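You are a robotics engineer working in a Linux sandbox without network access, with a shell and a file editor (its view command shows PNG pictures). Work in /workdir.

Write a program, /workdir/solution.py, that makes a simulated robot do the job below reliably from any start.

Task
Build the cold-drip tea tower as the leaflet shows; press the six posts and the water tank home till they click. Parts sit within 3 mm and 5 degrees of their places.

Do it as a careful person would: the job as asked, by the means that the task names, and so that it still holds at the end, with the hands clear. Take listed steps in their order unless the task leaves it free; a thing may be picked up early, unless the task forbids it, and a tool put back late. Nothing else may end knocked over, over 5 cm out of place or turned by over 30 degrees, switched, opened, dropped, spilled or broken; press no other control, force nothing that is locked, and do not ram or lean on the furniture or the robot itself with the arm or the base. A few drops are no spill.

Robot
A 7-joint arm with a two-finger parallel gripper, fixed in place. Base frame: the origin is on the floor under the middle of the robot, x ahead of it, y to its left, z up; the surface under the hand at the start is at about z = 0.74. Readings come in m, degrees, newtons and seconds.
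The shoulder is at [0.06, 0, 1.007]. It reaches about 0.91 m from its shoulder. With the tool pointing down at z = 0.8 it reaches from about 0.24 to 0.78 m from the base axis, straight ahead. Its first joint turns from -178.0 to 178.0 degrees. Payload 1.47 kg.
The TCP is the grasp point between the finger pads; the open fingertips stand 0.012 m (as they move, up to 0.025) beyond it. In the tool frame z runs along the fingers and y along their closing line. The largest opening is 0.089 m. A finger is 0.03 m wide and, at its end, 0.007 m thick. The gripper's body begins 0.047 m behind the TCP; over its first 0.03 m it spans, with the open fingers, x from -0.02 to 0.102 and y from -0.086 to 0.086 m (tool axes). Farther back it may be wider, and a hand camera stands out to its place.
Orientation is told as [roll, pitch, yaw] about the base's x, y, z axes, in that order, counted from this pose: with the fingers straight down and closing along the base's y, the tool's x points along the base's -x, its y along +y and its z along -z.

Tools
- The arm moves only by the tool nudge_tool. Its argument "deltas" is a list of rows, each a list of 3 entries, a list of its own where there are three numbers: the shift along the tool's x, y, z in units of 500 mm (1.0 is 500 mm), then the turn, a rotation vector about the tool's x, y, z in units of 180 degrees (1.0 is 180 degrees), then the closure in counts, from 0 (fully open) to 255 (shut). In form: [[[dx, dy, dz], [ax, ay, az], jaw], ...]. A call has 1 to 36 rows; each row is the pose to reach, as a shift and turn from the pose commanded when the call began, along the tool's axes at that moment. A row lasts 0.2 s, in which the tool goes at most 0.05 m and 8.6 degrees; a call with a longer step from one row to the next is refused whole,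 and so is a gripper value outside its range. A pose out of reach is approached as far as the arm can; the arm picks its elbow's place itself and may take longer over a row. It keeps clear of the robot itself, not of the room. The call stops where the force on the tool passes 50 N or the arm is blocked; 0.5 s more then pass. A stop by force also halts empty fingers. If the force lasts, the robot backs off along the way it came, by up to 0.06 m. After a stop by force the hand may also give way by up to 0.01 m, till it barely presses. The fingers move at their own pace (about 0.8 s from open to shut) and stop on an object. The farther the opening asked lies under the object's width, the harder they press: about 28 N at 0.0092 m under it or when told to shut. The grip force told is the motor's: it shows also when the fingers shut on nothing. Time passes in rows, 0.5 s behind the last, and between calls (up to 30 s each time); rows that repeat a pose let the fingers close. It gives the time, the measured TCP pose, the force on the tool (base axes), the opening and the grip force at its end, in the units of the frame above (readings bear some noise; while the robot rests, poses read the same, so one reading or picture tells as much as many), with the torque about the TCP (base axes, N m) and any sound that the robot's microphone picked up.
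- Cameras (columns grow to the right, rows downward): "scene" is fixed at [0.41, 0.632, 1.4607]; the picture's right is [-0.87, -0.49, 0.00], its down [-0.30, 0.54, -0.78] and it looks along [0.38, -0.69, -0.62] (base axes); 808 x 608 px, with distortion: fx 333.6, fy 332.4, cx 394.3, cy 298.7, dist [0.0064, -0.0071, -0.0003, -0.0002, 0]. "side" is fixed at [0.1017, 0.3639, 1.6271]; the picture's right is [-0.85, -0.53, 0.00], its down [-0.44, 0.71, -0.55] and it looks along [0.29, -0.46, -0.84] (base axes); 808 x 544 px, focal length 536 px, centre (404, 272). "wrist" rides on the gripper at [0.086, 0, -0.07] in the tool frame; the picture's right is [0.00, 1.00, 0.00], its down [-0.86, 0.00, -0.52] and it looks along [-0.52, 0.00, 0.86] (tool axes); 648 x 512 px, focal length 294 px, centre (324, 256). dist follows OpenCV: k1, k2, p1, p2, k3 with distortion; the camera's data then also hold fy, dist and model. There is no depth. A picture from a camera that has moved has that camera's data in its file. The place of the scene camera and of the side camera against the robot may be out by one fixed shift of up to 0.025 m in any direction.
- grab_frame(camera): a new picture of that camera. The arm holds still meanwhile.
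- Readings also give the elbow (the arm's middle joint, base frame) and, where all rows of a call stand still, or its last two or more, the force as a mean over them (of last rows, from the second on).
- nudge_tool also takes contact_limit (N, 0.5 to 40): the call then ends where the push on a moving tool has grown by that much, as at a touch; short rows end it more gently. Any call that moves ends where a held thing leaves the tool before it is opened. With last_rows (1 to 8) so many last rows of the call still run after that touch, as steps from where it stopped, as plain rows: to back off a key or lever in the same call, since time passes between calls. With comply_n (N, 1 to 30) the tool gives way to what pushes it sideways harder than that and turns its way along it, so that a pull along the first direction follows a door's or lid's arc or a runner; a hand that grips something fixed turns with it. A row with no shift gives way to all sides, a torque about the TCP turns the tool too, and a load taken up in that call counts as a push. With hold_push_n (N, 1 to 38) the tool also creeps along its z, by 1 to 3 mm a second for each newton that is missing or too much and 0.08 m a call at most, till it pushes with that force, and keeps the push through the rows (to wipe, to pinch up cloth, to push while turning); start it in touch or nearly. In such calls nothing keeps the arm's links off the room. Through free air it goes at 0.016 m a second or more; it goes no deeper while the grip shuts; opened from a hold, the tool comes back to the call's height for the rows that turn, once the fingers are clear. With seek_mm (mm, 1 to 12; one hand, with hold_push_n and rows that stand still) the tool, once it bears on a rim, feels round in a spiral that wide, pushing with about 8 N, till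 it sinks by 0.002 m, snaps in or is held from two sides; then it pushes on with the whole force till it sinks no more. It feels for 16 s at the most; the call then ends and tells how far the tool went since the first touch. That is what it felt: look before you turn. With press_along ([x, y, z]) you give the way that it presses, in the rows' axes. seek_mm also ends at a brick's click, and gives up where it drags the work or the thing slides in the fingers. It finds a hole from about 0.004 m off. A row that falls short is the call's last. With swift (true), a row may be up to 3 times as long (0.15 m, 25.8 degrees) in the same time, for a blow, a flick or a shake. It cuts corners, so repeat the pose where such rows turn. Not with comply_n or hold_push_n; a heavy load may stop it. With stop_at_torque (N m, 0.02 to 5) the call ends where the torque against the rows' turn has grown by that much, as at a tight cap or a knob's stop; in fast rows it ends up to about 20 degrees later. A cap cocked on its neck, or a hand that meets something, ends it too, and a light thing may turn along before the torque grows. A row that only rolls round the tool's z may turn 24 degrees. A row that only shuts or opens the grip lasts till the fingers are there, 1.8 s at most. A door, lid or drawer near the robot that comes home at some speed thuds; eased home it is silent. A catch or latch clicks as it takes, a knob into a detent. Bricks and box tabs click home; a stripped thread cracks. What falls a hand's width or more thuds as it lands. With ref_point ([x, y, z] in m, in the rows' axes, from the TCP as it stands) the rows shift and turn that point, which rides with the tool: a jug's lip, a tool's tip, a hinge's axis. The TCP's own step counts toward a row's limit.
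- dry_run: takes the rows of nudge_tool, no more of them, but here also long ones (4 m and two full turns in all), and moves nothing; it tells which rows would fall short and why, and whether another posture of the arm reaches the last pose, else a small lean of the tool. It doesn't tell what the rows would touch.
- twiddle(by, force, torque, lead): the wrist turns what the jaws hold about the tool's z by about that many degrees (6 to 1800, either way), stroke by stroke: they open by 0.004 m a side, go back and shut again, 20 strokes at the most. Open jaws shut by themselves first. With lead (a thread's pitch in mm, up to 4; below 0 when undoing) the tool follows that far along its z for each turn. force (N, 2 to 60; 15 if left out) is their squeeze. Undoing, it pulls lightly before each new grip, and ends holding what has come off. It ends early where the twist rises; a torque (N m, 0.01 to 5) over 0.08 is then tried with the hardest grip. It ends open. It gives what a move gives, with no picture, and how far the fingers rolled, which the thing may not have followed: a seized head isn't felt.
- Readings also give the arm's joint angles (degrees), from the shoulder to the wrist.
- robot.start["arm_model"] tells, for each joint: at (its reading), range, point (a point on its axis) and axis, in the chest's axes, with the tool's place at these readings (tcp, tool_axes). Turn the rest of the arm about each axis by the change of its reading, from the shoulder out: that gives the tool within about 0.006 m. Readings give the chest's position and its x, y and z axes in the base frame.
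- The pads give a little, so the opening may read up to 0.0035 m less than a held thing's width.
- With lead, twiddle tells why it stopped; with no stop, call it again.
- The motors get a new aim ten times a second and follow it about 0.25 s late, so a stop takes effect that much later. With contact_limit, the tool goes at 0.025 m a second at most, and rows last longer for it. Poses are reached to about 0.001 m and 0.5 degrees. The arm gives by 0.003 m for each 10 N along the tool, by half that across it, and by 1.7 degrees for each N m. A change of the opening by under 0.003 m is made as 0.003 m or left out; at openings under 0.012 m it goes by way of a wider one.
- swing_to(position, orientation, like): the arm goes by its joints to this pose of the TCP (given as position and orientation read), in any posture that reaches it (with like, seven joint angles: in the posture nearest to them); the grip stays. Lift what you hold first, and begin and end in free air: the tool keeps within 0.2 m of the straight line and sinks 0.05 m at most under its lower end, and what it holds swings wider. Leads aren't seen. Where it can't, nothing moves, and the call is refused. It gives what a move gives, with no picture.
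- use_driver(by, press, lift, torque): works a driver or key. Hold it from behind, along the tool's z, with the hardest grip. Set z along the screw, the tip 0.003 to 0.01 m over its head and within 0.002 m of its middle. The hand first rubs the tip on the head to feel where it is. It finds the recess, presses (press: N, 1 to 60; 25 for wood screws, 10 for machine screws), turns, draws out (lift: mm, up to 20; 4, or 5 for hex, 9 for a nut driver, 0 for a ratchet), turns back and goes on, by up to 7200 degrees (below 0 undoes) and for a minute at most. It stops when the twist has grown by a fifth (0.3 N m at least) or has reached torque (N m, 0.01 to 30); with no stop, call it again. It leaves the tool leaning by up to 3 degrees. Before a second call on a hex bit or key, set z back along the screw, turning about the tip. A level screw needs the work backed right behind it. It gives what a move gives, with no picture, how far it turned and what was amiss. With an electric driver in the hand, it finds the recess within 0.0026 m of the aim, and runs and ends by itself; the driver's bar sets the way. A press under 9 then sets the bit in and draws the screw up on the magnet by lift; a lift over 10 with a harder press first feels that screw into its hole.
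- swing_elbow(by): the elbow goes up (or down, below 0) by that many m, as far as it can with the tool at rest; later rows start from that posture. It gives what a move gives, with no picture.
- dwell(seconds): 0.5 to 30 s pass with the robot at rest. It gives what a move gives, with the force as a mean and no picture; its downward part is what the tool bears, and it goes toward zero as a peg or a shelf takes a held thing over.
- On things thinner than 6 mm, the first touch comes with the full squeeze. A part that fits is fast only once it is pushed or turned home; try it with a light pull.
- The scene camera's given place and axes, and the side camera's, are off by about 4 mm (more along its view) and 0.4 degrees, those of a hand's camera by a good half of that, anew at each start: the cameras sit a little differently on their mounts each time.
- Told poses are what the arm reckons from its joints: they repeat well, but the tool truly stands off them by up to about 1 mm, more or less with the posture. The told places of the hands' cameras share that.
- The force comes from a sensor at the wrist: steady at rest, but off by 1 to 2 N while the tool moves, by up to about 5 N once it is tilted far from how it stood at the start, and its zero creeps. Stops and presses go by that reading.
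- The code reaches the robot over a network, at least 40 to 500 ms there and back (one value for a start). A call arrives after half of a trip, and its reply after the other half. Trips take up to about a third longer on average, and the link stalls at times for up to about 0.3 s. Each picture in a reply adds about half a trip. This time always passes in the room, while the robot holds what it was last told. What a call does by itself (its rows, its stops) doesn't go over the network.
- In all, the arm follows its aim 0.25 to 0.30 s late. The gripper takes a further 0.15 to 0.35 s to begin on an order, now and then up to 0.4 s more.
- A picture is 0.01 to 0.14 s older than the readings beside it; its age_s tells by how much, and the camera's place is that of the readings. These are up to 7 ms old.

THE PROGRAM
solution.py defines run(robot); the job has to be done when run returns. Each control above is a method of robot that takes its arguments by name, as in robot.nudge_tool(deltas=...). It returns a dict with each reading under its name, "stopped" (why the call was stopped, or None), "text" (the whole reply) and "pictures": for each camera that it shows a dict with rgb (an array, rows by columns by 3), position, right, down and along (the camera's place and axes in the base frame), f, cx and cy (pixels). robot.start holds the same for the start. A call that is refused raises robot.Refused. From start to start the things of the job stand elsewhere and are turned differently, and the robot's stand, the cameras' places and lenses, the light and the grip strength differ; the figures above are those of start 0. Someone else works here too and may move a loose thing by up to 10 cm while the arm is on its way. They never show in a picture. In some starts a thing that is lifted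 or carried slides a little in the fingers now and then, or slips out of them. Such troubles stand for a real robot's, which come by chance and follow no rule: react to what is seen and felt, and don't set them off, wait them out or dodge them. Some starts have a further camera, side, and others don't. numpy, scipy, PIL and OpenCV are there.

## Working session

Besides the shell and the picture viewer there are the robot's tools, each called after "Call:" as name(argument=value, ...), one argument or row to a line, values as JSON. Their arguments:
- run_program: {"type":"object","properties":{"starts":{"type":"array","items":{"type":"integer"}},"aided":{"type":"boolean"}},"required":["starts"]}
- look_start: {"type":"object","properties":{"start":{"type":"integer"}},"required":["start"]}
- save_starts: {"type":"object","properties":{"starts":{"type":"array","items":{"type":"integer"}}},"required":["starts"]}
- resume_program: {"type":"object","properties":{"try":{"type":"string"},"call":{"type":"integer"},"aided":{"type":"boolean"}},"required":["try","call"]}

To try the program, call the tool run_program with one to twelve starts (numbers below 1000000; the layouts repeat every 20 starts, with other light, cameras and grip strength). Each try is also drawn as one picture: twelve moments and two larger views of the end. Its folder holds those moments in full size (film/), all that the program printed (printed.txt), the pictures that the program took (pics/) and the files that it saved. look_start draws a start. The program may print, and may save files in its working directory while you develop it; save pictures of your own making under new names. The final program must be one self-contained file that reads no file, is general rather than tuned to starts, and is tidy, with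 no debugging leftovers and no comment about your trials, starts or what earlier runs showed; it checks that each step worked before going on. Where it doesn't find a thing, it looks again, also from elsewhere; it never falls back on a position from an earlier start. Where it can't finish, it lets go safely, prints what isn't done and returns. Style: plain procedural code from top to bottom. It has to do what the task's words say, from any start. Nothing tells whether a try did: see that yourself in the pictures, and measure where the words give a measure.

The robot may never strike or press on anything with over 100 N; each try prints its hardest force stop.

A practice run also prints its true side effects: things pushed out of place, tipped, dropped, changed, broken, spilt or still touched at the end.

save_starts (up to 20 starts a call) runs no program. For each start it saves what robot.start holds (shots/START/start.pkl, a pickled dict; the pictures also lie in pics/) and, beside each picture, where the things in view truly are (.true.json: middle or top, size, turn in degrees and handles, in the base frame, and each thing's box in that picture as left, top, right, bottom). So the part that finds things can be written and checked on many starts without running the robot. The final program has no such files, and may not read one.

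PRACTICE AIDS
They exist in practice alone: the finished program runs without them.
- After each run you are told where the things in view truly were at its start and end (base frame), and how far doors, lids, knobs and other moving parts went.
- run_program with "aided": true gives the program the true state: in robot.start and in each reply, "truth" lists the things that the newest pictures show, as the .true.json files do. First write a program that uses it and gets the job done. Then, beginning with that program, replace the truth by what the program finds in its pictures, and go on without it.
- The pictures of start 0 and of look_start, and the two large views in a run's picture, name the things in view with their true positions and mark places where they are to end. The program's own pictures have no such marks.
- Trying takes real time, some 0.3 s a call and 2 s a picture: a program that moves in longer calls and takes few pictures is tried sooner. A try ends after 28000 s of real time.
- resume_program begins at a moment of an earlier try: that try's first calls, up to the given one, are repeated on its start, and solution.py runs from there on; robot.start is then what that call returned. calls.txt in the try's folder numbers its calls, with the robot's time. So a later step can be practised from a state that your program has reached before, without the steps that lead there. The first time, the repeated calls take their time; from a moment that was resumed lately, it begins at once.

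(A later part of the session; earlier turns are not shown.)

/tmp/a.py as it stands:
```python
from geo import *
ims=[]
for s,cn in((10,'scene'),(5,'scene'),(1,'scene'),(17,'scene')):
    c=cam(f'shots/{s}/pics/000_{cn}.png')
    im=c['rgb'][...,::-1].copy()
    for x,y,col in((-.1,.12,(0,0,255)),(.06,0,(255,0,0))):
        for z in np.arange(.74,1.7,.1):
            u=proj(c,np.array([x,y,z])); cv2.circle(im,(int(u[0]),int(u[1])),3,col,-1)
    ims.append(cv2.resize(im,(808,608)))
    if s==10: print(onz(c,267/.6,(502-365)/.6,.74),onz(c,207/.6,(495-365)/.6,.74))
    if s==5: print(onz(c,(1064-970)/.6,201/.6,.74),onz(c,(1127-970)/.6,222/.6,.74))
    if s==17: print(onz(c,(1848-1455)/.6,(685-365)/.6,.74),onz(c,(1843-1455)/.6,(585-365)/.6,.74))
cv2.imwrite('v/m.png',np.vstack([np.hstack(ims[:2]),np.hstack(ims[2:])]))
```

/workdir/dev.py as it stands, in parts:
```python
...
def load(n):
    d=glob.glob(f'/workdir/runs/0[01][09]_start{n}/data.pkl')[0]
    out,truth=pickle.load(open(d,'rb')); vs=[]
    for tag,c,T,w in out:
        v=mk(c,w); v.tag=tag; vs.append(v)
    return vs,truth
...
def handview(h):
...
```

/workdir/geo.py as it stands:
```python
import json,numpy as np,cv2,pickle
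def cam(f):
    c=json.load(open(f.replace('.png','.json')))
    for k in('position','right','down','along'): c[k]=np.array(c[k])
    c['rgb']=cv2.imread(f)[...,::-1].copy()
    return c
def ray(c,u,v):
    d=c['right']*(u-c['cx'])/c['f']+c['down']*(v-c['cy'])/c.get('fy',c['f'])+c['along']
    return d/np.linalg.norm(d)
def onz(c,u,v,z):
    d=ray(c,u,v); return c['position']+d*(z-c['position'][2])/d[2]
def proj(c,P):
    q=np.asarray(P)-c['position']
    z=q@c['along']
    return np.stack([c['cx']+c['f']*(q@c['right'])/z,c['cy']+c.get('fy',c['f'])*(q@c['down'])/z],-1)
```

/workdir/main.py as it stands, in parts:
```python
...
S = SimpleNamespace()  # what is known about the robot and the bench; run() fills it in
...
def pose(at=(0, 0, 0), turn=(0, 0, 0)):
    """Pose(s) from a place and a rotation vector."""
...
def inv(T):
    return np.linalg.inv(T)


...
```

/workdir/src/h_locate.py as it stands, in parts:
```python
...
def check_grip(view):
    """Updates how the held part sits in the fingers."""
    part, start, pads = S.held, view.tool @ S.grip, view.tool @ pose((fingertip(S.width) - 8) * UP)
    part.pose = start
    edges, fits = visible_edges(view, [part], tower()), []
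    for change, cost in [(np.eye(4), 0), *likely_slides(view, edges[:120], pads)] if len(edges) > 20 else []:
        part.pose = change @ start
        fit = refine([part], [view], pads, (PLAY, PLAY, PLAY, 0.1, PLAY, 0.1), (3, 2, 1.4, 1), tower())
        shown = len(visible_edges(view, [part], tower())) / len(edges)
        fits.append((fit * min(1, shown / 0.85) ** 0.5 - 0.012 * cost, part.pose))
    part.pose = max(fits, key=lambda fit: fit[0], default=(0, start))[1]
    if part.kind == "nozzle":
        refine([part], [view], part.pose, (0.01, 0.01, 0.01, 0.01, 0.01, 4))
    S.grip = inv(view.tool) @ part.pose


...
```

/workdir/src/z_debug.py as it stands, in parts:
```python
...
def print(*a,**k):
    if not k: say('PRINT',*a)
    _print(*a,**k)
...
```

```bash
cd /workdir; cat src/i_plan.py src/j_work.py src/z_debug.py
```

```text
# ---------------------------------------------------------------- planning grasps

# Where the fingers take a part: its width there, the distance from its axis,
# and pairs of a height and how far the fingertips reach past that point.
GRIPS = {
    "carafe": (53, 0, [(38, 10), (36, 5)]),
    "thick post": (21, 0, [(90, 14), (70, 5)]),
    "thin post": (15, 0, [(78, 14), (64, 5)]),
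    "large shelf": (28, 50, [(8, 5), (13, 5)]),
    "small shelf": (28, 44, [(8, 5), (13, 5)]),
    "amber glass": (52, 0, [(57, 12), (62, 6)]),
    "infuser": (54, 0, [(42, 5), (45, 3)]),
    "dish": (54, 0, [(13, 4), (16, 3)]),
    "nozzle": (30, 0, [(35, 9), (38, 5)]),
    "tank": (58, 0, [(47, 16), (58, 10)]),
    "lid": (17.5, 0, [(22, 7), (25, 4)]),
}
STANDS = (*SHELVES, "carafe", "amber glass", "infuser", "dish", "lid")  # how a part may be put aside
LIES = ("carafe", "amber glass", "infuser", "thick post", "thin post", "nozzle", "tank")
GAPS = (22, 10)  # by how much the open hand is wider than the part, with room and without
BACK = 55  # from how far the hand comes in
ALL_ROUND = spin(np.arange(0.0, 360, 15))
THREE_WAYS = spin(np.array([0.0, 120, 240]))


def grasps_of(kind):
    """Tool poses in a part's frame from which the hand can close on it, and their costs."""
    width, offset, holds = GRIPS[kind]
    turns = spin(np.array([0.0, 180])) if kind in SHELVES else ALL_ROUND if kind == "nozzle" else ALL_ROUND[:1]
    choices = [(rank, side, pose((offset, 0, height)) @ turn @ pitch(tilt) @ HAND_DOWN @ pose((side, 0, depth - fingertip(width))))
               for rank, (height, depth) in enumerate(holds) for side in ((0, -10, 10) if rank else (0,))
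               for turn in turns for tilt in range(-165, 166, 15)]
    ranks, sides, grasps = map(np.array, zip(*choices))
    costs = ranks + np.abs(sides) / 4 + (180 - tilt_of(grasps)) / 30
    for opening, back in ((width + 2, 0), (width + GAPS[1], 10), (width + GAPS[1], 25)):
        balls = hand_balls(opening)
        gaps = SHAPES[kind].distance(apply(grasps @ pose(-back * UP), balls[:, :3])) - balls[:, 3]
        costs += BLOCKED * (gaps.min(1) < 0)
    if kind == "nozzle":
        costs += np.abs(grasps[:, 0, 1])
    return grasps[costs < BLOCKED], costs[costs < BLOCKED]


def same_poses(kind):
    """Turns that leave a part looking the same."""
    return THREE_WAYS if kind in SHELVES else ALL_ROUND[:1] if kind == "nozzle" else ALL_ROUND


def access(tools, width, parts, lift):
    """For tool poses of any leading shape: the cost of closing or opening the hand there, coming in from behind
    and lifting by so much; the posture; and the opening to come in with."""
    shape, tools = tools.shape[:-2], tools.reshape(-1, 4, 4)
    costs, postures, openings = np.full(len(tools), np.inf), np.zeros((len(tools), 7)), np.zeros(len(tools))
    usable = np.flatnonzero((tools[:, 2, 2] < 0.1) & (hand_cost(tools, width, []) < BLOCKED))
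    if len(usable):
        q, cost = solve(tools[usable])
        usable, q, cost = usable[cost < np.inf], q[cost < np.inf], cost[cost < np.inf]
    if len(usable):
        tools = tools[usable]
        for away in (tools @ pose(-BACK * UP), pose(lift * UP) @ tools):
            other, reached = solve_from(away, q)
            cost += np.where(reached, np.abs(other - q).max(1) / 40, np.inf)
        ways = [np.max([hand_cost(tools @ pose(-back * UP), width + gap, parts) for back in (0, 20, BACK)], 0) for gap in GAPS]
        ways[1] += 1.5
        lifted = np.max([hand_cost(pose(height * UP) @ tools, width, parts) for height in (0, lift / 2, lift)], 0)
        costs[usable] = cost + arm_cost(q, parts) + np.maximum(np.min(ways, 0), lifted)
        postures[usable], openings[usable] = q, width + np.take(GAPS, np.argmin(ways, 0))
    return costs.reshape(shape), postures.reshape(*shape, 7), openings.reshape(shape)


def goals_of(step):
    """The poses that a step's part may have in the tower."""
    return S.parts[0].pose @ step.place @ (THREE_WAYS if step.kind in KEYED else ALL_ROUND)


def resting_places(part):
    """Poses in which a part may be put aside on clear patches of the bench, each with its like poses."""
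    spots = S.spots[::3, ::3]
    room = np.minimum(S.room[::3, ::3], distance_to(others_than(part), spots + 15 * UP, 150.0)) - part.shape.radius
    costs = np.abs(norm((spots - S.shoulder)[..., :2]) - 480) / 3 - np.minimum(room, 60) + norm(spots - middle_of(part)) / 20
    costs[room < 15] = np.inf
    turns = [ALL_ROUND[:8:2] if part.kind in SHELVES else ALL_ROUND[:1]] if part.kind in STANDS else []
    if part.kind in LIES:
        turns += [ALL_ROUND[::2] @ pitch(90) @ spin(knob) for knob in ((70, -70) if part.kind == "nozzle" else (0,))]
    turns = np.vstack(turns)
    turns = turns @ pose(-part.shape.middle)
    turns[:, 2, 3] -= apply(turns, part.shape.edges[:, 0])[..., 2].min(1)
    for _ in range(3):
        if costs.min() < np.inf:
            spot = spots.reshape(-1, 3)[costs.argmin()]
            costs[norm(spots - spot) < 100] = np.inf
            yield (pose(spot) @ turns)[:, None] @ same_poses(part.kind)


def plan(part, step, parts, aside=False):
    """The best way to take a part, past the given ones: straight to its place, or else aside for a new grasp."""
    width = GRIPS[part.kind][0]
    grasps, grasp_costs = grasps_of(part.kind)
    starts = part.pose @ same_poses(part.kind)
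    taking, postures, openings = access(starts[:, None] @ grasps, width, parts, 40)
    first = taking.min(0) + grasp_costs / 3
    last = access(goals_of(step)[:, None] @ grasps, width, parts, step.depth + 30)[0].min(0) + grasp_costs
    options = [(BLOCKED * aside + first + last, None)]
    if options[0][0].min() > 15 and first.min() < BLOCKED:
        useful = np.minimum(first, last) < BLOCKED
        for rests in resting_places(part):
            resting = np.full((len(rests), len(grasps)), np.inf)
            resting[:, useful] = access(rests[:, :, None] @ grasps[useful], width, parts, 40)[0].min(1)
            totals = 6 + first + resting + (resting + last).min(1, keepdims=True) + tilt_of(rests[:, :1]) / 45
            best = totals.min(1).argmin()
            options.append((totals[best], rests[best]))
    totals, rest = min(options, key=lambda option: option[0].min())
    grasp = totals.argmin()
    start = taking[:, grasp].argmin()
    return SimpleNamespace(cost=totals[grasp], start=starts[start], grasp=grasps[grasp], rest=rest,
                           posture=postures[start, grasp], opening=openings[start, grasp])


# ---------------------------------------------------------------- building

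def make_step(kind, place, depth, base, span, clicks=False):
    return SimpleNamespace(kind=kind, place=place, depth=depth, base=base, span=span, clicks=clicks)


# The leaflet's steps: the part, its place in the foot's frame, how deep it goes in, what takes it,
# the opening with which the fingertips can press on its top, and whether it clicks.
STEPS = [
    make_step("carafe", pose(15 * UP), 7, "foot", 33),
    *(make_step("thick post", turn @ pose((68, 0, 11.8)), 10.2, "foot", 0, True) for turn in THREE_WAYS),
    make_step("large shelf", pose(120.6 * UP), 13.2, "thick post", 38),
    make_step("amber glass", pose(113.4 * UP), 22.2, "large shelf", 42),
    make_step("infuser", pose(148 * UP), 35.4, "amber glass", 44),
    make_step("dish", pose(187.7 * UP), 7.3, "infuser", 45),
    *(make_step("thin post", turn @ pose((46, 0, 125)), 10.6, "large shelf", 0, True) for turn in THREE_WAYS),
    make_step("small shelf", pose(217.8 * UP), 13.2, "thin post", 24),
    make_step("nozzle", pose(211.6 * UP) @ spin(60), 21.2, "small shelf", 17),
    make_step("tank", pose(241.4 * UP), 12.2, "nozzle", 48, True),
    make_step("lid", pose(304.3 * UP), 7.1, "tank", 0),
]


def near_posture(tool, q):
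    return solve_from(tool[None], q)[0][0]


def let_go(opening):
    """Opens the hand and draws it back."""
    S.held = None
    set_jaw(opening)
    move(S.tool @ pose(-BACK * UP), step=12)


def take(part, way, views):
    """Grips a part as planned, if it is still where the views showed it, and lifts it."""
    width, others = GRIPS[part.kind][0], others_than(part)
    part.pose = way.start
    set_jaw(way.opening)
    travel(near_posture(part.pose @ way.grasp @ pose(-BACK * UP), way.posture))
    view, frame = snap(), pose(middle_of(part))
    usual = refine([part], views, frame, np.full(6, 0.01), (1,), others)
    if refine([part], [view], frame, (0.7, 0.7, 0.2, 0.01, 0.01, 0.01), (3, 2, 1.4, 1), others) < 0.55 * usual:
        raise Trouble(f"the {part.kind} is no longer where it was")
    target = part.pose @ way.grasp
    if approach(target, -target[:3, 2], (20, 6, 0)):
        let_go(way.opening)
        raise Trouble(f"the hand met something on its way to the {part.kind}")
    settle(target)
    set_jaw(0)
    if not width - 5 < S.opening < width + 2.5:
        let_go(way.opening)
        raise Trouble(f"the fingers did not close on the {part.kind}")
    S.held, S.width, S.grip, S.origin = part, width, inv(way.grasp), part.pose
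    move(pose(15 * UP) @ S.tool, step=4)
    move(pose(25 * UP) @ S.tool, step=10)


def bring(goals, depth):
    """Brings the held part above the handiest of the goals; gives that goal, the opening to let go with, and a view."""
    others = others_than(S.held)
    for _ in range(3):
        tools, grip = goals @ inv(S.grip), S.grip
        costs, postures, openings = access(tools, S.width, others, depth + 30)
        costs += sight_cost(pose((depth + 5) * UP) @ tools, goals[0, :3, 3] + (depth + 1) * UP, others)
        best = (costs + np.abs(postures - S.q).max(1) / 200).argmin()
        if costs[best] > BLOCKED:
            raise Trouble(f"the hand cannot put the {S.held.kind} down there")
        travel(near_posture(pose((depth + 30) * UP) @ tools[best], postures[best]))
        view = snap()
        check_grip(view)
        change = inv(grip) @ S.grip
        if norm(change[:3, 3]) < 10 and norm(turn_of(change)) < 6:
            break
    return goals[best], openings[best], view


def put_aside(goals):
    """Sets the held part down on the bench, or back into the rack."""
    goal, opening, _ = bring(goals, 10)
    target = goal @ inv(S.grip)
    approach(target, UP, (15,), 4)
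    settle(pose(15 * UP) @ target)
    approach(target, UP, (5, -3), 4)
    let_go(opening)


def lower_into(step, place):
    """Lines the held part up with its place and lowers it; tells whether it has entered."""
    def target():
        return S.parts[0].pose @ place @ inv(S.grip)

    def height():
        return S.held.pose[2, 3] - S.table - place[2, 3]

    for _ in range(3):
        approach(target(), UP, (step.depth + 5,))
        settle(pose((step.depth + 4) * UP) @ target())
        view = snap()
        check_grip(view)
        if not check_tower(view, step, S.held):
            break
        settle(pose((step.depth + 3) * UP) @ target())
        approach(target(), UP, (step.depth + 1, step.depth - 2, step.depth / 2 - 1, -2), 5)
        if height() > step.depth - 3:
            push(10, seek_mm=3)
        if height() < step.depth - 3:
            return True
        move(pose(8 * UP) @ S.tool, step=4)
    move(pose(30 * UP) @ S.tool, step=8)
    return False


def press(force):
    """Presses straight down, up to a force or till there is a click, and eases off again."""
    clicks = S.clicks
    for share in (0.65, 1):
        if S.clicks == clicks:
            push(share * force)
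    push(2)


def press_top(part, step):
    """Presses a part home with the fingertips."""
    top = part.pose[:3, 3] + (part.shape.edges[:, 0, 2].max() + fingertip(step.span)) * UP
    tools = pose(top) @ (ALL_ROUND[:, None] @ pitch(np.array([0.0, 10]))).reshape(-1, 4, 4) @ HAND_DOWN
    costs, postures, _ = access(tools, step.span, others_than(part), 15)
    best = (costs + (180 - tilt_of(tools)) / 3).argmin()
    if costs[best] > BLOCKED:
        raise Trouble(f"the fingertips cannot get at the {part.kind}")
    set_jaw(step.span)
    travel(near_posture(pose(25 * UP) @ tools[best], postures[best]))
    settle(pose(20 * UP) @ tools[best])
    if approach(tools[best], UP, (6, -8), 4):
        press(36 if step.clicks else 10)
    move(pose(20 * UP) @ S.tool, step=8)


def is_seated(part, step, place, views):
    """Fits a part that has been let go of at the tower, and tells whether it sits in its place."""
    for view in views:
        check_tower(view, step, part)
    goal, fits = S.parts[0].pose @ place, []
    for height in np.arange(0, step.depth + 2, 3):
        part.pose = pose(height * UP) @ goal
        fit = refine([part], views, part.pose, (0.5, 0.5, 2, 1, 1, 2 if part.kind in KEYED else 0.01), screens=tower())
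        fits.append((fit + 0.05 * (height == 0), part.pose))
    fit, part.pose = max(fits, key=lambda fit: fit[0])
    off = inv(goal) @ part.pose
    return fit > 0.35 and norm(off[:2, 3]) < 2.2 and -5 < off[2, 3] < 2 and norm(turn_of(off)) < 4


def build_in(step):
    """Puts the held part into the tower, presses it home if need be, and checks it."""
    part = S.held
    for _ in range(3):
        goal, opening, view = bring(goals_of(step), step.depth)
        place = inv(S.parts[0].pose) @ goal
        if check_tower(view, step, part) and lower_into(step, place):
            break
        find_tower()
    else:
        raise Trouble(f"the {part.kind} does not go in")
    clicks = S.clicks
    if step.clicks:
        press(30)
    let_go(opening)
    views = [snap()]
    for last in (False, False, True):
        if is_seated(part, step, place, views) and (S.clicks > clicks or not step.clicks):
            part.place, part.pose = place, S.parts[0].pose @ place
            return
        if not last:
            press_top(part, step)
            views = look_at(middle_of(part), tower())
    raise Trouble(f"the {part.kind} does not sit in its place")


def loose_part(kind):
    return next(part for part in S.parts if part.kind == kind and part.place is None)


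def locate(kind):
    """A loose part of a kind as it lies now, with close views of it."""
    views = inspect(loose_part(kind))
    if not is_good(loose_part(kind)):
        take_stock()
        views = inspect(loose_part(kind))
    return loose_part(kind), views


def in_the_way(part, step):
    """The loose part that lies on this one or leaves the hand no room, if any."""
    near = [other for other in others_than(part, *tower()) if distance_to([other], surface_of(part), 50.0).min() < 40]
    for other in near:
        if distance_to([other], surface_of(part) + np.array([6, 12, 20])[:, None, None] * UP).min() < -1:
            return other
    if near and plan(part, step, others_than(part)).cost > BLOCKED:
        return next((other for other in near if plan(part, step, others_than(part, other)).cost < BLOCKED), None)
    return None


def work_on(step):
    """Takes a step's part to its place, or makes the move that is needed first; tells whether the step is done."""
    obstacle = in_the_way(loose_part(step.kind), step)
    if obstacle:
        step = next(later for later in STEPS if later.kind == obstacle.kind)
    part, views = locate(step.kind)
    way = plan(part, step, others_than(part), aside=bool(obstacle))
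    if way.cost > BLOCKED:
        raise Trouble(f"there is no way to take the {part.kind}")
    take(part, way, views)
    if way.rest is not None:
        put_aside(way.rest)
        return False
    build_in(step)
    return True


def put_back():
    """Frees the hand: what it holds goes back to where it was taken from."""
    if S.held:
        put_aside(S.origin @ same_poses(S.held.kind))


def run(robot):
    S.robot, S.clicks, S.held, S.parts, S.clutter = robot, 0, None, [], None
    S.mount_error, S.table = np.eye(4), 740.0
    learn_arm(robot.start)
    note(robot.start)
    done = 0
    try:
        take_stock()
        for step in STEPS:
            for _ in range(8):
                try:
                    if work_on(step):
                        break
                except Trouble as trouble:
                    print(f"Trying again: {trouble}.")
                    put_back()
            else:
                raise Trouble(f"the {step.kind} could not be put in")
            done += 1
        move(pose(40 * UP) @ S.tool)
        print("The tower is built.")
    except (Trouble, robot.Refused) as trouble:
        print(f"Stopping: {trouble}. Not built in: {', '.join(step.kind for step in STEPS[done:])}.")


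import pickle, time, sys, traceback, os
LOG=[]; OUT=None; T0=time.time()
np.set_printoptions(precision=1,suppress=True,linewidth=200)
def say(*a): print('%4.0f'%(time.time()-T0),*a,file=OUT,flush=True)
def state(): return [(p.kind,p.pose,p.place) for p in S.parts]
def dump(): pickle.dump((LOG,[(p.kind,p.pose) for p in S.parts],S.mount_error,S.table),open('log.pkl','wb'))
CALLS=[0]; TRUTH={}
class Spy:
    def __init__(s,r): s.r=r; s.Refused=r.Refused; s.start=r.start
    def __getattr__(s,n):
        def f(**k):
            try: r=getattr(s.r,n)(**k)
            except s.Refused as e: say('   REFUSED',n,str(e)[:150],S.q.round(),np.round(k.get('like',0)),np.round(k.get('position',0),2)*1000); raise
            CALLS[0]+=1; S.last=r if 'force' in r else S.last
            if r.get('stopped') or r.get('heard'): say('   #%d'%CALLS[0],n,'stop:',str(r.get('stopped'))[:110],'| heard',r.get('heard'),'F',r.get('force'),'w',r.get('opening'))
            return r
        return f
def snap():
    note(S.robot.dwell(seconds=0.5)); r=S.robot.grab_frame(camera="wrist"); c=r["pictures"]["wrist"]
    v=make_view(c,S.opening); v.n=len(LOG)
    LOG.append(({k:x for k,x in c.items() if k!='rgb'},cv2.imencode('.png',c['rgb'])[1],S.opening,state(),(S.held.kind,S.grip) if S.held else None,r.get('truth'))); return v
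def wrap(name,after,before=lambda *a,**k:None):
    f=globals()[name]
    def g(*a,**k):
        b=before(*a,**k); r=f(*a,**k); after(b,r,*a,**k); return r
    globals()[name]=g
FITS=[]
wrap('refine',lambda b,r,*a,**k:FITS.append(r))
def six(T): return np.r_[T[:3,3],turn_of(T)]
wrap('inspect',lambda b,r,p,*a:say('inspect %s %.2f->%.2f moved %.1f tilt %.0f'%(p.kind,b[0],p.score,norm(b[1]-middle_of(p)),tilt_of(p.pose)),middle_of(p).round(),[x.n for x in r]),lambda p,*a:(p.score,middle_of(p)))
wrap('plan',lambda b,r,p,*a,**k:say('plan %s cost %.1f tilt %.0f open %.0f'%(p.kind,r.cost,180-tilt_of(r.grasp),r.opening),r.posture.round(),'' if r.rest is None else ('REST',r.rest[0][:3,3],tilt_of(r.rest[0]))))
wrap('take',lambda b,r,p,w,v:say(' took: v%d fit %.2f/%.2f shift'%(len(LOG)-1,FITS[-1],FITS[-2]),S.origin[:3,3]-w.start[:3,3],'w %.1f'%S.opening))
wrap('check_grip',lambda b,r,v:say(' grip v%d fits'%v.n,np.array(FITS[-7-(S.held.kind=='nozzle'):])*10,'change',(S.grip[:3,3]-b[:3,3]),turn_of(S.grip@inv(b))),lambda v:S.grip)
wrap('check_tower',lambda b,r,v,*a:say(' tower v%d'%v.n,r,'fits %.2f %.2f'%(FITS[-2],FITS[-1]),'change',S.parts[0].pose[:2,3]-b[:2,3],'%.2f'%turn_of(S.parts[0].pose@inv(b))[2]),lambda *a:S.parts[0].pose)
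wrap('approach',lambda b,r,T,way,st,*a:say('  approach',np.array(st),r,'off',S.tool[:3,3]-T[:3,3],'%.1f'%norm(turn_of(inv(T)@S.tool)),'F',S.last['force']))
wrap('push',lambda b,r,f,**k:say('  push',f,k,'moved',S.tool[:3,3]-b,'F',S.last['force'],[l for l in S.last['text'].split('\n') if 'mm' in l or 'felt' in l or 'sank' in l] if k else ''),lambda *a,**k:S.tool[:3,3])
wrap('is_seated',lambda b,r,p,st,pl,v:say(' seated',r,'fits',np.array(FITS[-len(np.arange(0,st.depth+2,3)):])*10,six(inv(S.parts[0].pose@pl)@p.pose)))
wrap('press_top',lambda *a:say(' pressed top'))
wrap('find_tower',lambda b,r:say(' find_tower',six(inv(b)@S.parts[0].pose)),lambda:S.parts[0].pose)
wrap('take_stock',lambda b,r:(say('stock table %.1f'%S.table,six(S.mount_error),' '.join('%s %.2f'%(p.kind[:5],p.score) for p in S.parts)),dump()))
def keep(step):
    say('== %s (call %d)'%(step.kind,CALLS[0]))
    pickle.dump(dict(parts=state(),mount_error=S.mount_error,table=S.table,green=S.green,clutter=np.float16(S.clutter),spots=S.spots,room=S.room,jaw=S.jaw),open('state%d.pkl'%CALLS[0],'wb'))
wrap('work_on',lambda *a:dump(),keep)
_run=run
_print=print
def print(*a,**k):
    if not k: say('PRINT',*a)
    _print(*a,**k)
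def run(robot):
    global OUT,take_stock,STEPS
    OUT=open('log.txt','w'); S.last=robot.start
    if robot.start['clock']>1:
        d=pickle.load(open(open('/workdir/resume.txt').read().strip(),'rb')); stock=take_stock
        def take_stock():
            global take_stock
            take_stock=stock
            for k,T,pl in d.pop('parts'): S.parts.append(make_part(k,T)); S.parts[-1].place=pl
            S.__dict__.update(d); S.clutter=np.float32(S.clutter)
        STEPS=STEPS[sum(p[2] is not None for p in d['parts'])-1:]
    try: _run(Spy(robot))
    except Exception: say(traceback.format_exc()); raise
    finally: dump()
    _print('real time %.0f'%(time.time()-T0))
```

```bash
cd /workdir; cat a4.py; cat dev.py; cat a.py; cat g.py; ls runs
```

```text
from dev import *
H=pickle.load(open('hand.pkl','rb'))
for PLAY in [(.08,.15),(.3,.6)][int(sys.argv[1])]:
  R={}
  for i,h in enumerate(H):
    if h['run'].endswith('48') and h['n']>80 or (h['run'].endswith('44') and h['n'] in (111,112)): continue
    if h['kind'] not in ('thin post','thick post','tank','dish') or i in (50,51,110,111,174,175): continue
    v,p=handview(h); T0=p.pose; r=[]
    for k in range(2): check_grip(v)
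    r+=list((inv(T0)@p.pose)[::2,3][:2])
    S.grip=inv(v.tool)@pose(9.4*T0[:3,2])@T0; check_grip(v); r+=list((inv(T0)@p.pose)[::2,3][:2])
    R.setdefault(p.kind,[]).append(r)
  for k,r in R.items():
    r=np.array(r); print(PLAY,'%12s %2d'%(k,len(r)),np.median(r,0),'sd',r.std(0),'max',np.abs(r).max(0),flush=True)
import glob,pickle,time,json,os,sys
_src=''.join(open(f).read() for f in sorted(glob.glob('/workdir/src/[a-w]_*.py')))
exec(compile(_src,'/workdir/main.py','exec')); open('/workdir/main.py','w').write(_src)
S.mount_error=np.eye(4); S.table=740.; S.held=None; S.clutter=None; S.parts=[]
learn_arm(pickle.load(open('/workdir/shots/0/start.pkl','rb')))
def mk(c,w=89.):
    v=make_view(c,w); v.rgb=c['rgb']; return v
def crop(v,parts,centre=None,half=60,size=320,screens=(),mask=False):
    centre=middle_of(parts[0]) if centre is None else centre
    uv,d=project(v,centre); k=size/2/(half*v.focal/d)
    M=np.array([[k,0,size/2-uv[0]*k],[0,k,size/2-uv[1]*k]])
    im=v.rgb[...,::-1].copy()
    if mask: im[...,2]=np.where(v.open==0,np.minimum(255,im[...,2]+60.),im[...,2])
    im=cv2.warpAffine(im,M,(size,size),flags=cv2.INTER_CUBIC)
    if parts:
      e=visible_edges(v,parts,list(screens))
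      if len(e):
        o,w,_=match_edges(v,e,.7)
        for p,ww in zip(project(v,e[:,0])[0]@M[:,:2].T+M[:,2],w): cv2.circle(im,(int(p[0]*16),int(p[1]*16)),14,(0,255,0) if ww>.4 else (255,0,255),-1,cv2.LINE_AA,4)
    return im
def full(v,parts,screens=(),mask=True,k=1.):
    im=v.rgb[...,::-1].copy()
    if mask: im[...,2]=np.where(v.open==0,np.minimum(255,im[...,2]+60.),im[...,2])
    im=cv2.resize(im,None,fx=k,fy=k,interpolation=cv2.INTER_CUBIC)
    if parts:
      e=visible_edges(v,parts,list(screens))
      if len(e):
        o,w,_=match_edges(v,e,.7)
        for p,ww in zip((project(v,e[:,0])[0]+.5)*k-.5,w): cv2.circle(im,(int(p[0]*16),int(p[1]*16)),10,(0,255,0) if ww>.4 else (255,0,255),-1,cv2.LINE_AA,4)
    return im
def sheet(ims,cols,name='v/m.png'):
    ims=list(ims)
    while len(ims)%cols: ims.append(0*ims[0])
    cv2.imwrite('/workdir/'+name,np.vstack([np.hstack(ims[i:i+cols]) for i in range(0,len(ims),cols)]))
def label(im,t): cv2.putText(im,t,(3,14),0,.45,(0,255,255),1); return im
np.set_printoptions(precision=2,suppress=True,linewidth=170)
NAMES={'tower foot':'foot','small carafe':'carafe','large oak shelf':'large shelf','amber brewing glass':'amber glass','steel infuser':'infuser','drip dish':'dish','small oak shelf':'small shelf','drip nozzle':'nozzle','tank lid':'lid','thick post':'thick post','thin post':'thin post','water tank':'tank'}
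def load(n):
    d=glob.glob(f'/workdir/runs/0[01][09]_start{n}/data.pkl')[0]
    out,truth=pickle.load(open(d,'rb')); vs=[]
    for tag,c,T,w in out:
        v=mk(c,w); v.tag=tag; vs.append(v)
    return vs,truth
def loadrun(d):
    d=glob.glob('/workdir/runs/'+d+'*')[-1]
    L=pickle.load(open(d+'/log.pkl','rb'))
    S.mount_error,S.table=L[2],L[3]; S.parts=[make_part(*a) for a in L[1]]
    def get(n):
        c,png,w=L[0][n][:3]; v=mk(dict(c,rgb=cv2.imdecode(png,1)),w); v.n=n; v.extra=L[0][n][3:]; return v
    learn_green([get(n) for n in range(0,min(17,len(L[0])),2)])
    return get,L
def handview(h):
    S.mount_error,S.table=h['mount'],h['table']
    v=mk(dict(h['c'],rgb=cv2.imdecode(h['png'],1)),h['w']); v.n=h['n']
    p=make_part(h['kind'],v.tool@h['grip'])
    S.parts=[]
    for k,T,pl in h['st']:
        if k==h['kind'] and pl is None and norm(T[:3,3]-p.pose[:3,3])<60: continue
        S.parts.append(make_part(k,T)); S.parts[-1].place=pl
    S.parts.append(p); S.held,S.grip,S.width=p,h['grip'],GRIPS[p.kind][0]
    return v,p
from dev import *
GT=pickle.load(open('gt.pkl','rb'))
if len(sys.argv)==1:
  for k in SHAPES: print(k,len(attitudes(k,False)),len(attitudes(k,True)),np.unique(tilt_of(attitudes(k,False)).round()),end='; ')
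ORDER=SEARCH_ORDER
for n in map(int,sys.argv[1:]):
    vs,_=load(n); vs=[v for v in vs if v.tag!='foot']; gt=[make_part(*a) for a in GT[n][0]]; S.mount_error=GT[n][1]; learn_green(vs)
    known=[]; t=time.time(); s=''
    for k in ORDER:
        f=search(k,vs,known,S.shoulder,REACH); need=3 if 'post' in k else 1; s+=' |'+k[:4]
        def desc(p):
            d=[(norm(middle_of(p)-middle_of(g)),g) for g in gt]; d,g=min(d,key=lambda x:x[0])
            a=angle_between(p.pose[:3,2],g.pose[:3,2])
            return ' %.2f%s'%(p.score,('' if d<4 and a<6 else '(%.0f,%.0f)'%(d,a)) if g.kind==k and d<40 else '['+g.kind[:5]+']' if d<40 else '-')
        for p in f:
            if not overlaps(p,known):
                if need: known.append(p); s+=desc(p); need-=1
                else: s+=' >'+desc(p); break
        s+=' MISS'*need
    print(n,'%.0fs'%(time.time()-t),s,flush=True)
    pickle.dump([(p.kind,p.pose) for p in known],open(f'found{n}.pkl','wb'))
from dev import *
# usage: g.py run:n run:n ... ; shows held part before (stored grip) and after (next stored grip)
ims=[]; cache={}
for a in sys.argv[1:]:
    r,n=a.split(':'); n=int(n)
    get,L=loadrun(r)
    v=get(n); st,held,_=v.extra
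    p=make_part(held[0],v.tool@held[1])
    c=middle_of(p)
    ims.append(label(crop(v,[],c,55,400),a)); ims.append(crop(v,[p],c,55,400))
    S.held,S.grip,S.width=p,held[1],GRIPS[p.kind][0]
    S.parts=[make_part(k,T) for k,T,pl in st]
    check_grip(v); ims.append(crop(v,[p],c,55,400))
sheet(ims,3)
002_start1
003_start0
004_start0
005_start0
006_start0
007_start0
008_start0
009_start20
009_start21
009_start22
009_start23
009_start24
009_start25
009_start26
009_start27
009_start28
009_start29
010_start30
010_start31
010_start32
010_start33
010_start34
010_start35
010_start36
010_start37
010_start38
010_start39
011_start46
011_start50
012_start58
013_start40
013_start41
013_start42
013_start43
013_start44
013_start45
013_start47
013_start48
013_start49
013_start66
014_start49
```

View /workdir/start0/pics/000_side.png

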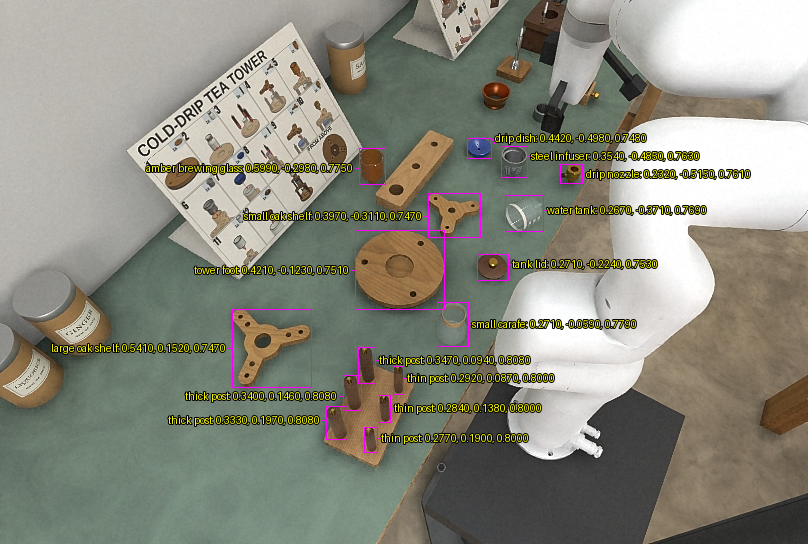

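```bash
cd /workdir; export OMP_NUM_THREADS=1 OPENBLAS_NUM_THREADS=1; sed -i 's/^  R={}/  import dev; dev.PLAY=PLAY; R={}/' a4.py; (timeout 560 python a4.py 0 > o1.txt 2>&1 &) ; timeout 560 python a4.py 1 > o2.txt 2>&1; sleep 5; cat o1.txt o2.txt
```

```text
0.08   thick post 42 [ 0.1  -0.89  0.01 -0.65] sd [1.16 1.03 1.1  1.08] max [2.78 4.04 2.61 3.47]
0.08         dish 14 [-0.08 -0.04 -0.27  0.3 ] sd [0.28 0.3  0.84 0.91] max [1.   0.88 1.94 1.67]
0.08    thin post 31 [ 0.72 -1.07  1.04 -1.58] sd [1.11 1.16 1.53 1.32] max [2.96 4.03 3.99 4.58]
0.08         tank 17 [ 0.08 -0.21  0.28 -0.27] sd [0.83 0.76 0.99 1.43] max [1.85 1.6  2.2  4.7 ]
0.15   thick post 42 [ 0.33 -0.45  0.15 -0.73] sd [0.91 0.83 1.08 0.97] max [2.49 2.8  2.61 3.4 ]
0.15         dish 14 [-0.1  -0.05 -0.25  0.24] sd [0.14 0.26 0.83 0.9 ] max [0.28 0.78 1.83 1.71]
0.15    thin post 31 [ 0.22 -1.06  1.62 -1.61] sd [0.83 1.08 1.27 1.17] max [2.36 4.06 3.02 4.79]
0.15         tank 17 [ 0.29 -0.64  0.53 -0.5 ] sd [0.78 0.73 0.99 1.41] max [1.49 1.58 2.26 4.69]
0.3   thick post 42 [ 0.31 -0.64  0.16 -0.81] sd [0.79 0.67 1.06 1.  ] max [1.65 2.17 2.6  3.33]
0.3         dish 14 [-0.08  0.13 -0.08  0.15] sd [0.42 0.29 0.74 0.84] max [1.58 0.73 1.3  1.67]
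0.3    thin post 31 [ 0.45 -1.18  1.24 -1.57] sd [0.98 1.13 1.43 1.21] max [2.89 4.08 2.97 4.45]
0.3         tank 17 [ 0.22 -0.47  0.5  -0.69] sd [0.71 0.66 0.97 1.39] max [1.35 1.58 2.28 4.66]
0.6   thick post 42 [ 0.2  -1.13  0.02 -1.  ] sd [0.87 0.62 1.07 0.98] max [1.88 2.23 2.82 3.16]
0.6         dish 14 [ 0.1   0.03 -0.08  0.3 ] sd [0.46 0.33 0.64 0.75] max [1.2  0.62 1.3  1.34]
0.6    thin post 31 [ 0.77 -0.88  1.44 -1.68] sd [0.88 0.84 1.27 1.06] max [2.45 3.06 3.03 3.47]
0.6         tank 17 [ 0.25 -0.47  0.63 -0.61] sd [0.74 0.69 0.9  0.91] max [1.24 1.58 1.81 1.54]
```

```bash
cd /workdir; export OMP_NUM_THREADS=1 OPENBLAS_NUM_THREADS=1; sed -i 's/- 0.012 \* cost, part.pose/- 0.012 * cost - FIX * (cost > 0), part.pose/' src/h_locate.py
cat > a4.py <<'E'
from dev import *
import dev
H=pickle.load(open('hand.pkl','rb'))
for PLAY,FIX in [((.15,.04),(.15,.08)),((.3,.04),(.3,.08))][int(sys.argv[1])]:
  dev.PLAY=PLAY; dev.FIX=FIX; R={}
  for i,h in enumerate(H):
    if h['run'].endswith('48') and h['n']>80 or (h['run'].endswith('44') and h['n'] in (111,112)): continue
    if h['kind'] not in ('thin post','thick post','tank','dish') or i in (50,51,110,111,174,175): continue
    v,p=handview(h); T0=p.pose; r=[]
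    for k in range(2): check_grip(v)
    r+=list((inv(T0)@p.pose)[::2,3][:2])
    S.grip=inv(v.tool)@pose(9.4*T0[:3,2])@T0; check_grip(v); r+=list((inv(T0)@p.pose)[::2,3][:2])
    S.grip=inv(v.tool)@pose(3.4*T0[:3,2])@T0; check_grip(v); r+=list((inv(T0)@p.pose)[::2,3][:2])
    R.setdefault(p.kind,[]).append(r)
  for k,r in R.items():
    r=np.array(r); print(PLAY,FIX,'%12s %2d'%(k,len(r)),np.median(r,0),'sd',r.std(0),'max',np.abs(r).max(0),flush=True)
E
(timeout 570 python a4.py 0 > o1.txt 2>&1 &) ; timeout 570 python a4.py 1 > o2.txt 2>&1; sleep 5; cat o1.txt o2.txt
```

```text
0.15 0.04   thick post 42 [ 0.26 -0.4   0.15 -0.73  0.06 -0.66] sd [0.79 0.81 1.08 0.97 1.05 0.92] max [2.49 2.8  2.61 3.4  2.79 2.78]
0.15 0.04         dish 14 [-0.12 -0.05 -0.25  0.24 -0.55  0.47] sd [0.12 0.18 0.83 0.9  0.8  0.84] max [0.28 0.45 1.83 1.71 1.93 1.71]
0.15 0.04    thin post 31 [ 0.18 -0.18  1.62 -1.61  1.94 -1.69] sd [0.44 0.79 1.27 1.17 1.52 1.19] max [1.95 3.08 3.02 4.79 3.94 4.44]
0.15 0.04         tank 17 [ 0.03 -0.22  0.53 -0.5   0.48 -0.45] sd [0.42 0.43 0.99 1.41 0.96 1.18] max [0.74 0.82 2.26 4.69 2.2  3.4 ]
0.15 0.08   thick post 42 [ 0.07 -0.25  0.15 -0.73  0.06 -0.66] sd [0.6  0.47 1.08 0.97 1.05 0.92] max [1.69 1.82 2.61 3.4  2.79 2.78]
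0.15 0.08         dish 14 [-0.12 -0.05 -0.25  0.24 -0.55  0.47] sd [0.12 0.18 0.83 0.9  0.8  0.84] max [0.28 0.45 1.83 1.71 1.93 1.71]
0.15 0.08    thin post 31 [ 0.17 -0.27  1.62 -1.61  1.94 -1.69] sd [0.38 0.62 1.27 1.17 1.52 1.19] max [1.95 2.25 3.02 4.79 3.94 4.44]
0.15 0.08         tank 17 [ 0.03 -0.22  0.53 -0.5   0.48 -0.45] sd [0.42 0.43 0.99 1.41 0.96 1.18] max [0.74 0.82 2.26 4.69 2.2  3.4 ]
0.3 0.04   thick post 42 [ 0.14 -0.51  0.16 -0.81  0.17 -0.76] sd [0.74 0.54 1.06 1.   0.96 0.99] max [1.65 1.91 2.6  3.33 2.76 2.88]
0.3 0.04         dish 14 [-0.08  0.13 -0.08  0.15 -0.6   0.55] sd [0.42 0.29 0.74 0.84 0.78 0.94] max [1.58 0.73 1.3  1.67 1.95 2.16]
0.3 0.04    thin post 31 [ 0.36 -0.44  1.24 -1.57  1.68 -1.64] sd [0.42 0.45 1.43 1.21 1.31 1.17] max [1.26 1.35 2.97 4.45 3.23 4.37]
0.3 0.04         tank 17 [ 0.22 -0.47  0.5  -0.69  0.2  -0.45] sd [0.65 0.58 0.97 1.39 0.9  1.24] max [1.01 0.95 2.28 4.66 2.27 3.21]
0.3 0.08   thick post 42 [ 0.03 -0.51  0.16 -0.81  0.17 -0.76] sd [0.74 0.49 1.06 1.   0.96 0.99] max [1.65 1.05 2.6  3.33 2.76 2.88]
0.3 0.08         dish 14 [-0.08  0.13 -0.08  0.15 -0.6   0.55] sd [0.42 0.29 0.74 0.84 0.78 0.94] max [1.58 0.73 1.3  1.67 1.95 2.16]
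0.3 0.08    thin post 31 [ 0.36 -0.44  1.24 -1.57  1.68 -1.64] sd [0.42 0.44 1.43 1.21 1.31 1.17] max [1.26 1.35 2.97 4.45 3.23 4.37]
0.3 0.08         tank 17 [ 0.22 -0.47  0.5  -0.69  0.2  -0.45] sd [0.65 0.58 0.97 1.39 0.9  1.24] max [1.01 0.95 2.28 4.66 2.27 3.21]
```

```bash
cd /workdir; export OMP_NUM_THREADS=1 OPENBLAS_NUM_THREADS=1; sed -i 's/FIX \* (cost > 0)/0.04 * (cost > 0)/; s/(PLAY, PLAY, PLAY, 0.1, PLAY, 0.1)/(0.3, 0.3, 0.3, 0.1, 0.3, 0.1)/' src/h_locate.py
(timeout 1500 python a.py 20 21 22 23 24 25 26 27 28 29 > o1.txt 2>&1 &) ; (timeout 1500 python a.py 30 31 32 33 34 35 36 37 38 39 > o2.txt 2>&1 &); sleep 1
grep -n "PRINT\|REFUSED\|stop: [^N]" runs/013_start47/log.txt | head -40; grep -n "PRINT\|REFUSED" runs/014_start49/log.txt | head; cat runs/013_start47/printed.txt | tail -30
```

```text
17:1097    #141 nudge_tool stop: stopped in row 2: the force on the tool changed by as much as was asked; the commanded pose now lies on the ro | heard None F [-0.2, 0.6, -0.3] w 0.0528
19:1108    #142 nudge_tool stop: stopped in row 6: it sank and bears again, or is held from two sides; the commanded pose is now the measured o | heard None F [0.6, 0.6, 0.4] w 0.0528
34:1169    #181 nudge_tool stop: stopped in row 3: the force on the tool changed by as much as was asked; the commanded pose now lies on the ro | heard None F [0.3, 0.0, -0.2] w 0.0208
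54:1261    #224 nudge_tool stop: stopped in row 4: the force on the tool changed by as much as was asked; the commanded pose now lies on the ro | heard None F [0.4, 0.1, 0.5] w 0.0208
56:1268    #225 nudge_tool stop: stopped in row 6: it sank and bears again, or is held from two sides; the commanded pose is now the measured o | heard None F [0.1, 0.6, 1.4] w 0.0208
129:1617    #449 nudge_tool stop: stopped in row 3: the force on the tool changed by as much as was asked; the commanded pose now lies on the ro | heard None F [-0.2, -0.2, 0.5] w 0.0532
144:1682    #493 nudge_tool stop: stopped in row 4: the force on the tool changed by as much as was asked; the commanded pose now lies on the ro | heard None F [0.0, -0.3, 1.1] w 0.0149
150:1744    #506 nudge_tool stop: stopped in row 4: the force on the tool changed by as much as was asked; the commanded pose now lies on the ro | heard None F [0.4, 0.2, 0.4] w 0.0149
152:1766    #507 nudge_tool stop: stopped in row 6: it sank and bears again, or is held from two sides; the commanded pose is now the measured o | heard None F [0.4, -0.2, 1.4] w 0.0149
170:1866    #552 nudge_tool stop: stopped in row 4: the force on the tool changed by as much as was asked; the commanded pose now lies on the ro | heard None F [0.4, 0.0, 1.3] w 0.0149
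176:1950    #568 nudge_tool stop: stopped in row 4: the force on the tool changed by as much as was asked; the commanded pose now lies on the ro | heard None F [0.0, 0.4, 0.9] w 0.0149
178:1974    #569 nudge_tool stop: stopped in row 6: it sank and bears again, or is held from two sides; the commanded pose is now the measured o | heard None F [0.3, 0.1, 1.1] w 0.0149
195:2071    #615 nudge_tool stop: stopped in row 4: the force on the tool changed by as much as was asked; the commanded pose now lies on the ro | heard None F [-0.4, -0.2, 1.7] w 0.0149
201:2144    #631 nudge_tool stop: stopped in row 3: the force on the tool changed by as much as was asked; the commanded pose now lies on the ro | heard None F [-0.1, 0.4, 0.7] w 0.0149
203:2150    #632 nudge_tool stop: stopped in row 6: it sank and bears again, or is held from two sides; the commanded pose is now the measured o | heard None F [-0.6, 0.2, 1.8] w 0.0149
221:2236    #678 nudge_tool stop: stopped in row 5: the force on the tool changed by as much as was asked; the commanded pose now lies on the ro | heard None F [-0.7, 0.5, 1.3] w 0.0281
242:2366    #751 nudge_tool stop: stopped in row 3: the held thing left the tool; the commanded pose is now the measured one | heard None F [1.9, -0.8, 18.3] w 0.0
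243:2366 PRINT Trying again: the tank slipped out of the fingers.
245:2368    #752 swing_to stop: the force on the tool passed its limit at 64 N (the readings are from after the stop); the commanded pose is n | heard None F [1.7, -0.6, 3.3] w 0.0
259:2607    #881 nudge_tool stop: stopped in row 5: the force on the tool changed by as much as was asked; the commanded pose now lies on the ro | heard None F [0.0, 0.5, 2.3] w 0.0571
271:2662    #909 nudge_tool stop: stopped in row 4: the held thing left the tool; the commanded pose is now the measured one | heard None F [0.2, 0.6, 0.6] w 0.0
272:2662 PRINT Trying again: the lid slipped out of the fingers.
286:2724 PRINT The tower is built.
6:1011    REFUSED swing_to it found no way there; nothing moved [-15. -16.   1. 140. -98. -38.  73.] [-20. -11.   1. 128. -55.  -1.  79.] [ 630. -120. 1140.]
7:1012    REFUSED swing_to it found no way there; nothing moved [-15. -16.   1. 140. -98. -38.  73.] [-20. -11.   1. 128. -55.  -1.  79.] [ 630. -130. 1140.]
8:1012    REFUSED swing_to it found no way there; nothing moved [-15. -16.   1. 140. -98. -38.  73.] [-20. -11.   1. 128. -55.  -1.  79.] [ 630. -130. 1140.]
9:1013    REFUSED swing_to it found no way there; nothing moved [-15. -16.   1. 140. -98. -38.  73.] [-20. -11.   1. 128. -55.  -1.  79.] [ 630. -130. 1140.]
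10:1013    REFUSED swing_to it found no way there; nothing moved [-15. -16.   1. 140. -98. -38.  73.] [-20. -11.   1. 128. -55.  -1.  79.] [ 630. -130. 1140.]
11:1014    REFUSED swing_to it found no way there; nothing moved [-15. -16.   1. 140. -98. -38.  73.] [-20. -11.   1. 128. -55.  -1.  79.] [ 630. -130. 1140.]
12:1015    REFUSED swing_to it found no way there; nothing moved [-15. -16.   1. 140. -98. -38.  73.] [-20. -11.   1. 128. -55.  -1.  79.] [ 630. -130. 1140.]
13:1015    REFUSED swing_to it found no way there; nothing moved [-15. -16.   1. 140. -98. -38.  73.] [-20. -11.   1. 128. -55.  -1.  79.] [ 630. -130. 1140.]
14:1016    REFUSED swing_to it found no way there; nothing moved [-15. -16.   1. 140. -98. -38.  73.] [-20. -11.   1. 128. -55.  -1.  79.] [ 630. -130. 1140.]
Trying again: the tank slipped out of the fingers.
Trying again: the lid slipped out of the fingers.
The tower is built.
real time 2724
```

```bash
cd /workdir; sed -n 255,330p runs/013_start47/log.txt | cut -c1-220
```

```text
2571  tower v142 True fits 0.61 0.61 change [1.3 0.2] -0.26
2574   approach [17.2] False off [-0.6 -0.2 17.4] 0.3 F [0.5, 0.4, 0.3]
2584  grip v143 fits [3.  2.4 2.3 2.4 3.  2.3 2.5] change [ 1.6 -0.  -0.8] [ 0.   0.2 -0. ]
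2584  tower v143 True fits 0.57 0.51 change [0. 0.] -0.04
2607    #881 nudge_tool stop: stopped in row 5: the force on the tool changed by as much as was asked; the commanded pose now lies on the ro | heard None F [0.0, 0.5, 2.3] w 0.0571
2607   approach [13.2 10.2  5.1 -2. ] True off [-0.2  0.   1.8] 0.2 F [0.0, 0.5, 2.3]
2614   push 19.5 {} moved [-0.1  0.  -1.2] F [-4.6, 0.0, 18.8] 
2622    #883 nudge_tool stop: None | heard snap F [-7.4, 0.5, 25.3] w 0.0569
2622   push 30 {} moved [ 0.9  0.4 -6. ] F [-7.4, 0.5, 25.3] 
2630   push 2 {} moved [-0.4 -0.4  0.1] F [0.1, 0.4, 0.6] 
2637  tower v144 True fits 0.55 0.32 change [ 0.1 -0.4] -0.19
2637  seated True fits [5.1 2.2 2.2 1.9 2.1] [-0.5 -0.1 -0.3  0.1 -0.2 -0. ]
2637 == lid (call 888)
2646 inspect lid 0.63->0.72 moved 1.2 tilt 0 [268. -90. 749.] [145, 146]
2647 plan lid cost 3.8 tilt 15 open 40 [-25. -13.   0. 163.   2.  44.   4.] 
2656   approach [20  6  0] False off [0.3 0.6 0.2] 0.2 F [-0.2, 0.7, 0.6]
2662    #909 nudge_tool stop: stopped in row 4: the held thing left the tool; the commanded pose is now the measured one | heard None F [0.2, 0.6, 0.6] w 0.0
2662 PRINT Trying again: the lid slipped out of the fingers.
2662 == lid (call 909)
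2668 inspect lid 0.72->0.69 moved 14.8 tilt 0 [270. -89. 749.] [148, 149]
2669 plan lid cost 3.8 tilt 15 open 40 [-24. -12.   0. 163.   2.  44.   4.] 
2680   approach [20  6  0] False off [ 0.1 -0.1 -0.1] 0.1 F [0.3, 0.6, 0.2]
2685  took: v150 fit 0.78/0.71 shift [-0.1  0.2  0.1] w 17.5
2694  grip v151 fits [6.1 5.9 6.2 6.2 6.  6.2 5.5] change [-1.8 -0.  -2.8] [-0.  -1.4  0. ]
2694  tower v151 True fits 0.57 0.43 change [0.  0.6] 0.24
2697   approach [12.1] False off [ 0.1  0.8 11.8] 0.3 F [0.6, 0.3, 0.3]
2705  grip v152 fits [5.9 5.8 2.6 5.6 5.8 5.3 5.9] change [-0.2 -0.  -0.2] [-0.  -0.8  0. ]
2705  tower v152 True fits 0.54 0.47 change [ 0.  -0.1] -0.05
2717   approach [ 8.1  5.1  2.5 -2. ] False off [0.4 0.1 0.4] 0.3 F [0.3, 0.1, 3.8]
2722  tower v153 True fits 0.57 0.47 change [-0.3  0. ] 0.03
2722  seated True fits [7.7 7.8 7.8 3.2] [-0.1 -0.8  0.2  0.6  0.5 -0. ]
2724 PRINT The tower is built.
```

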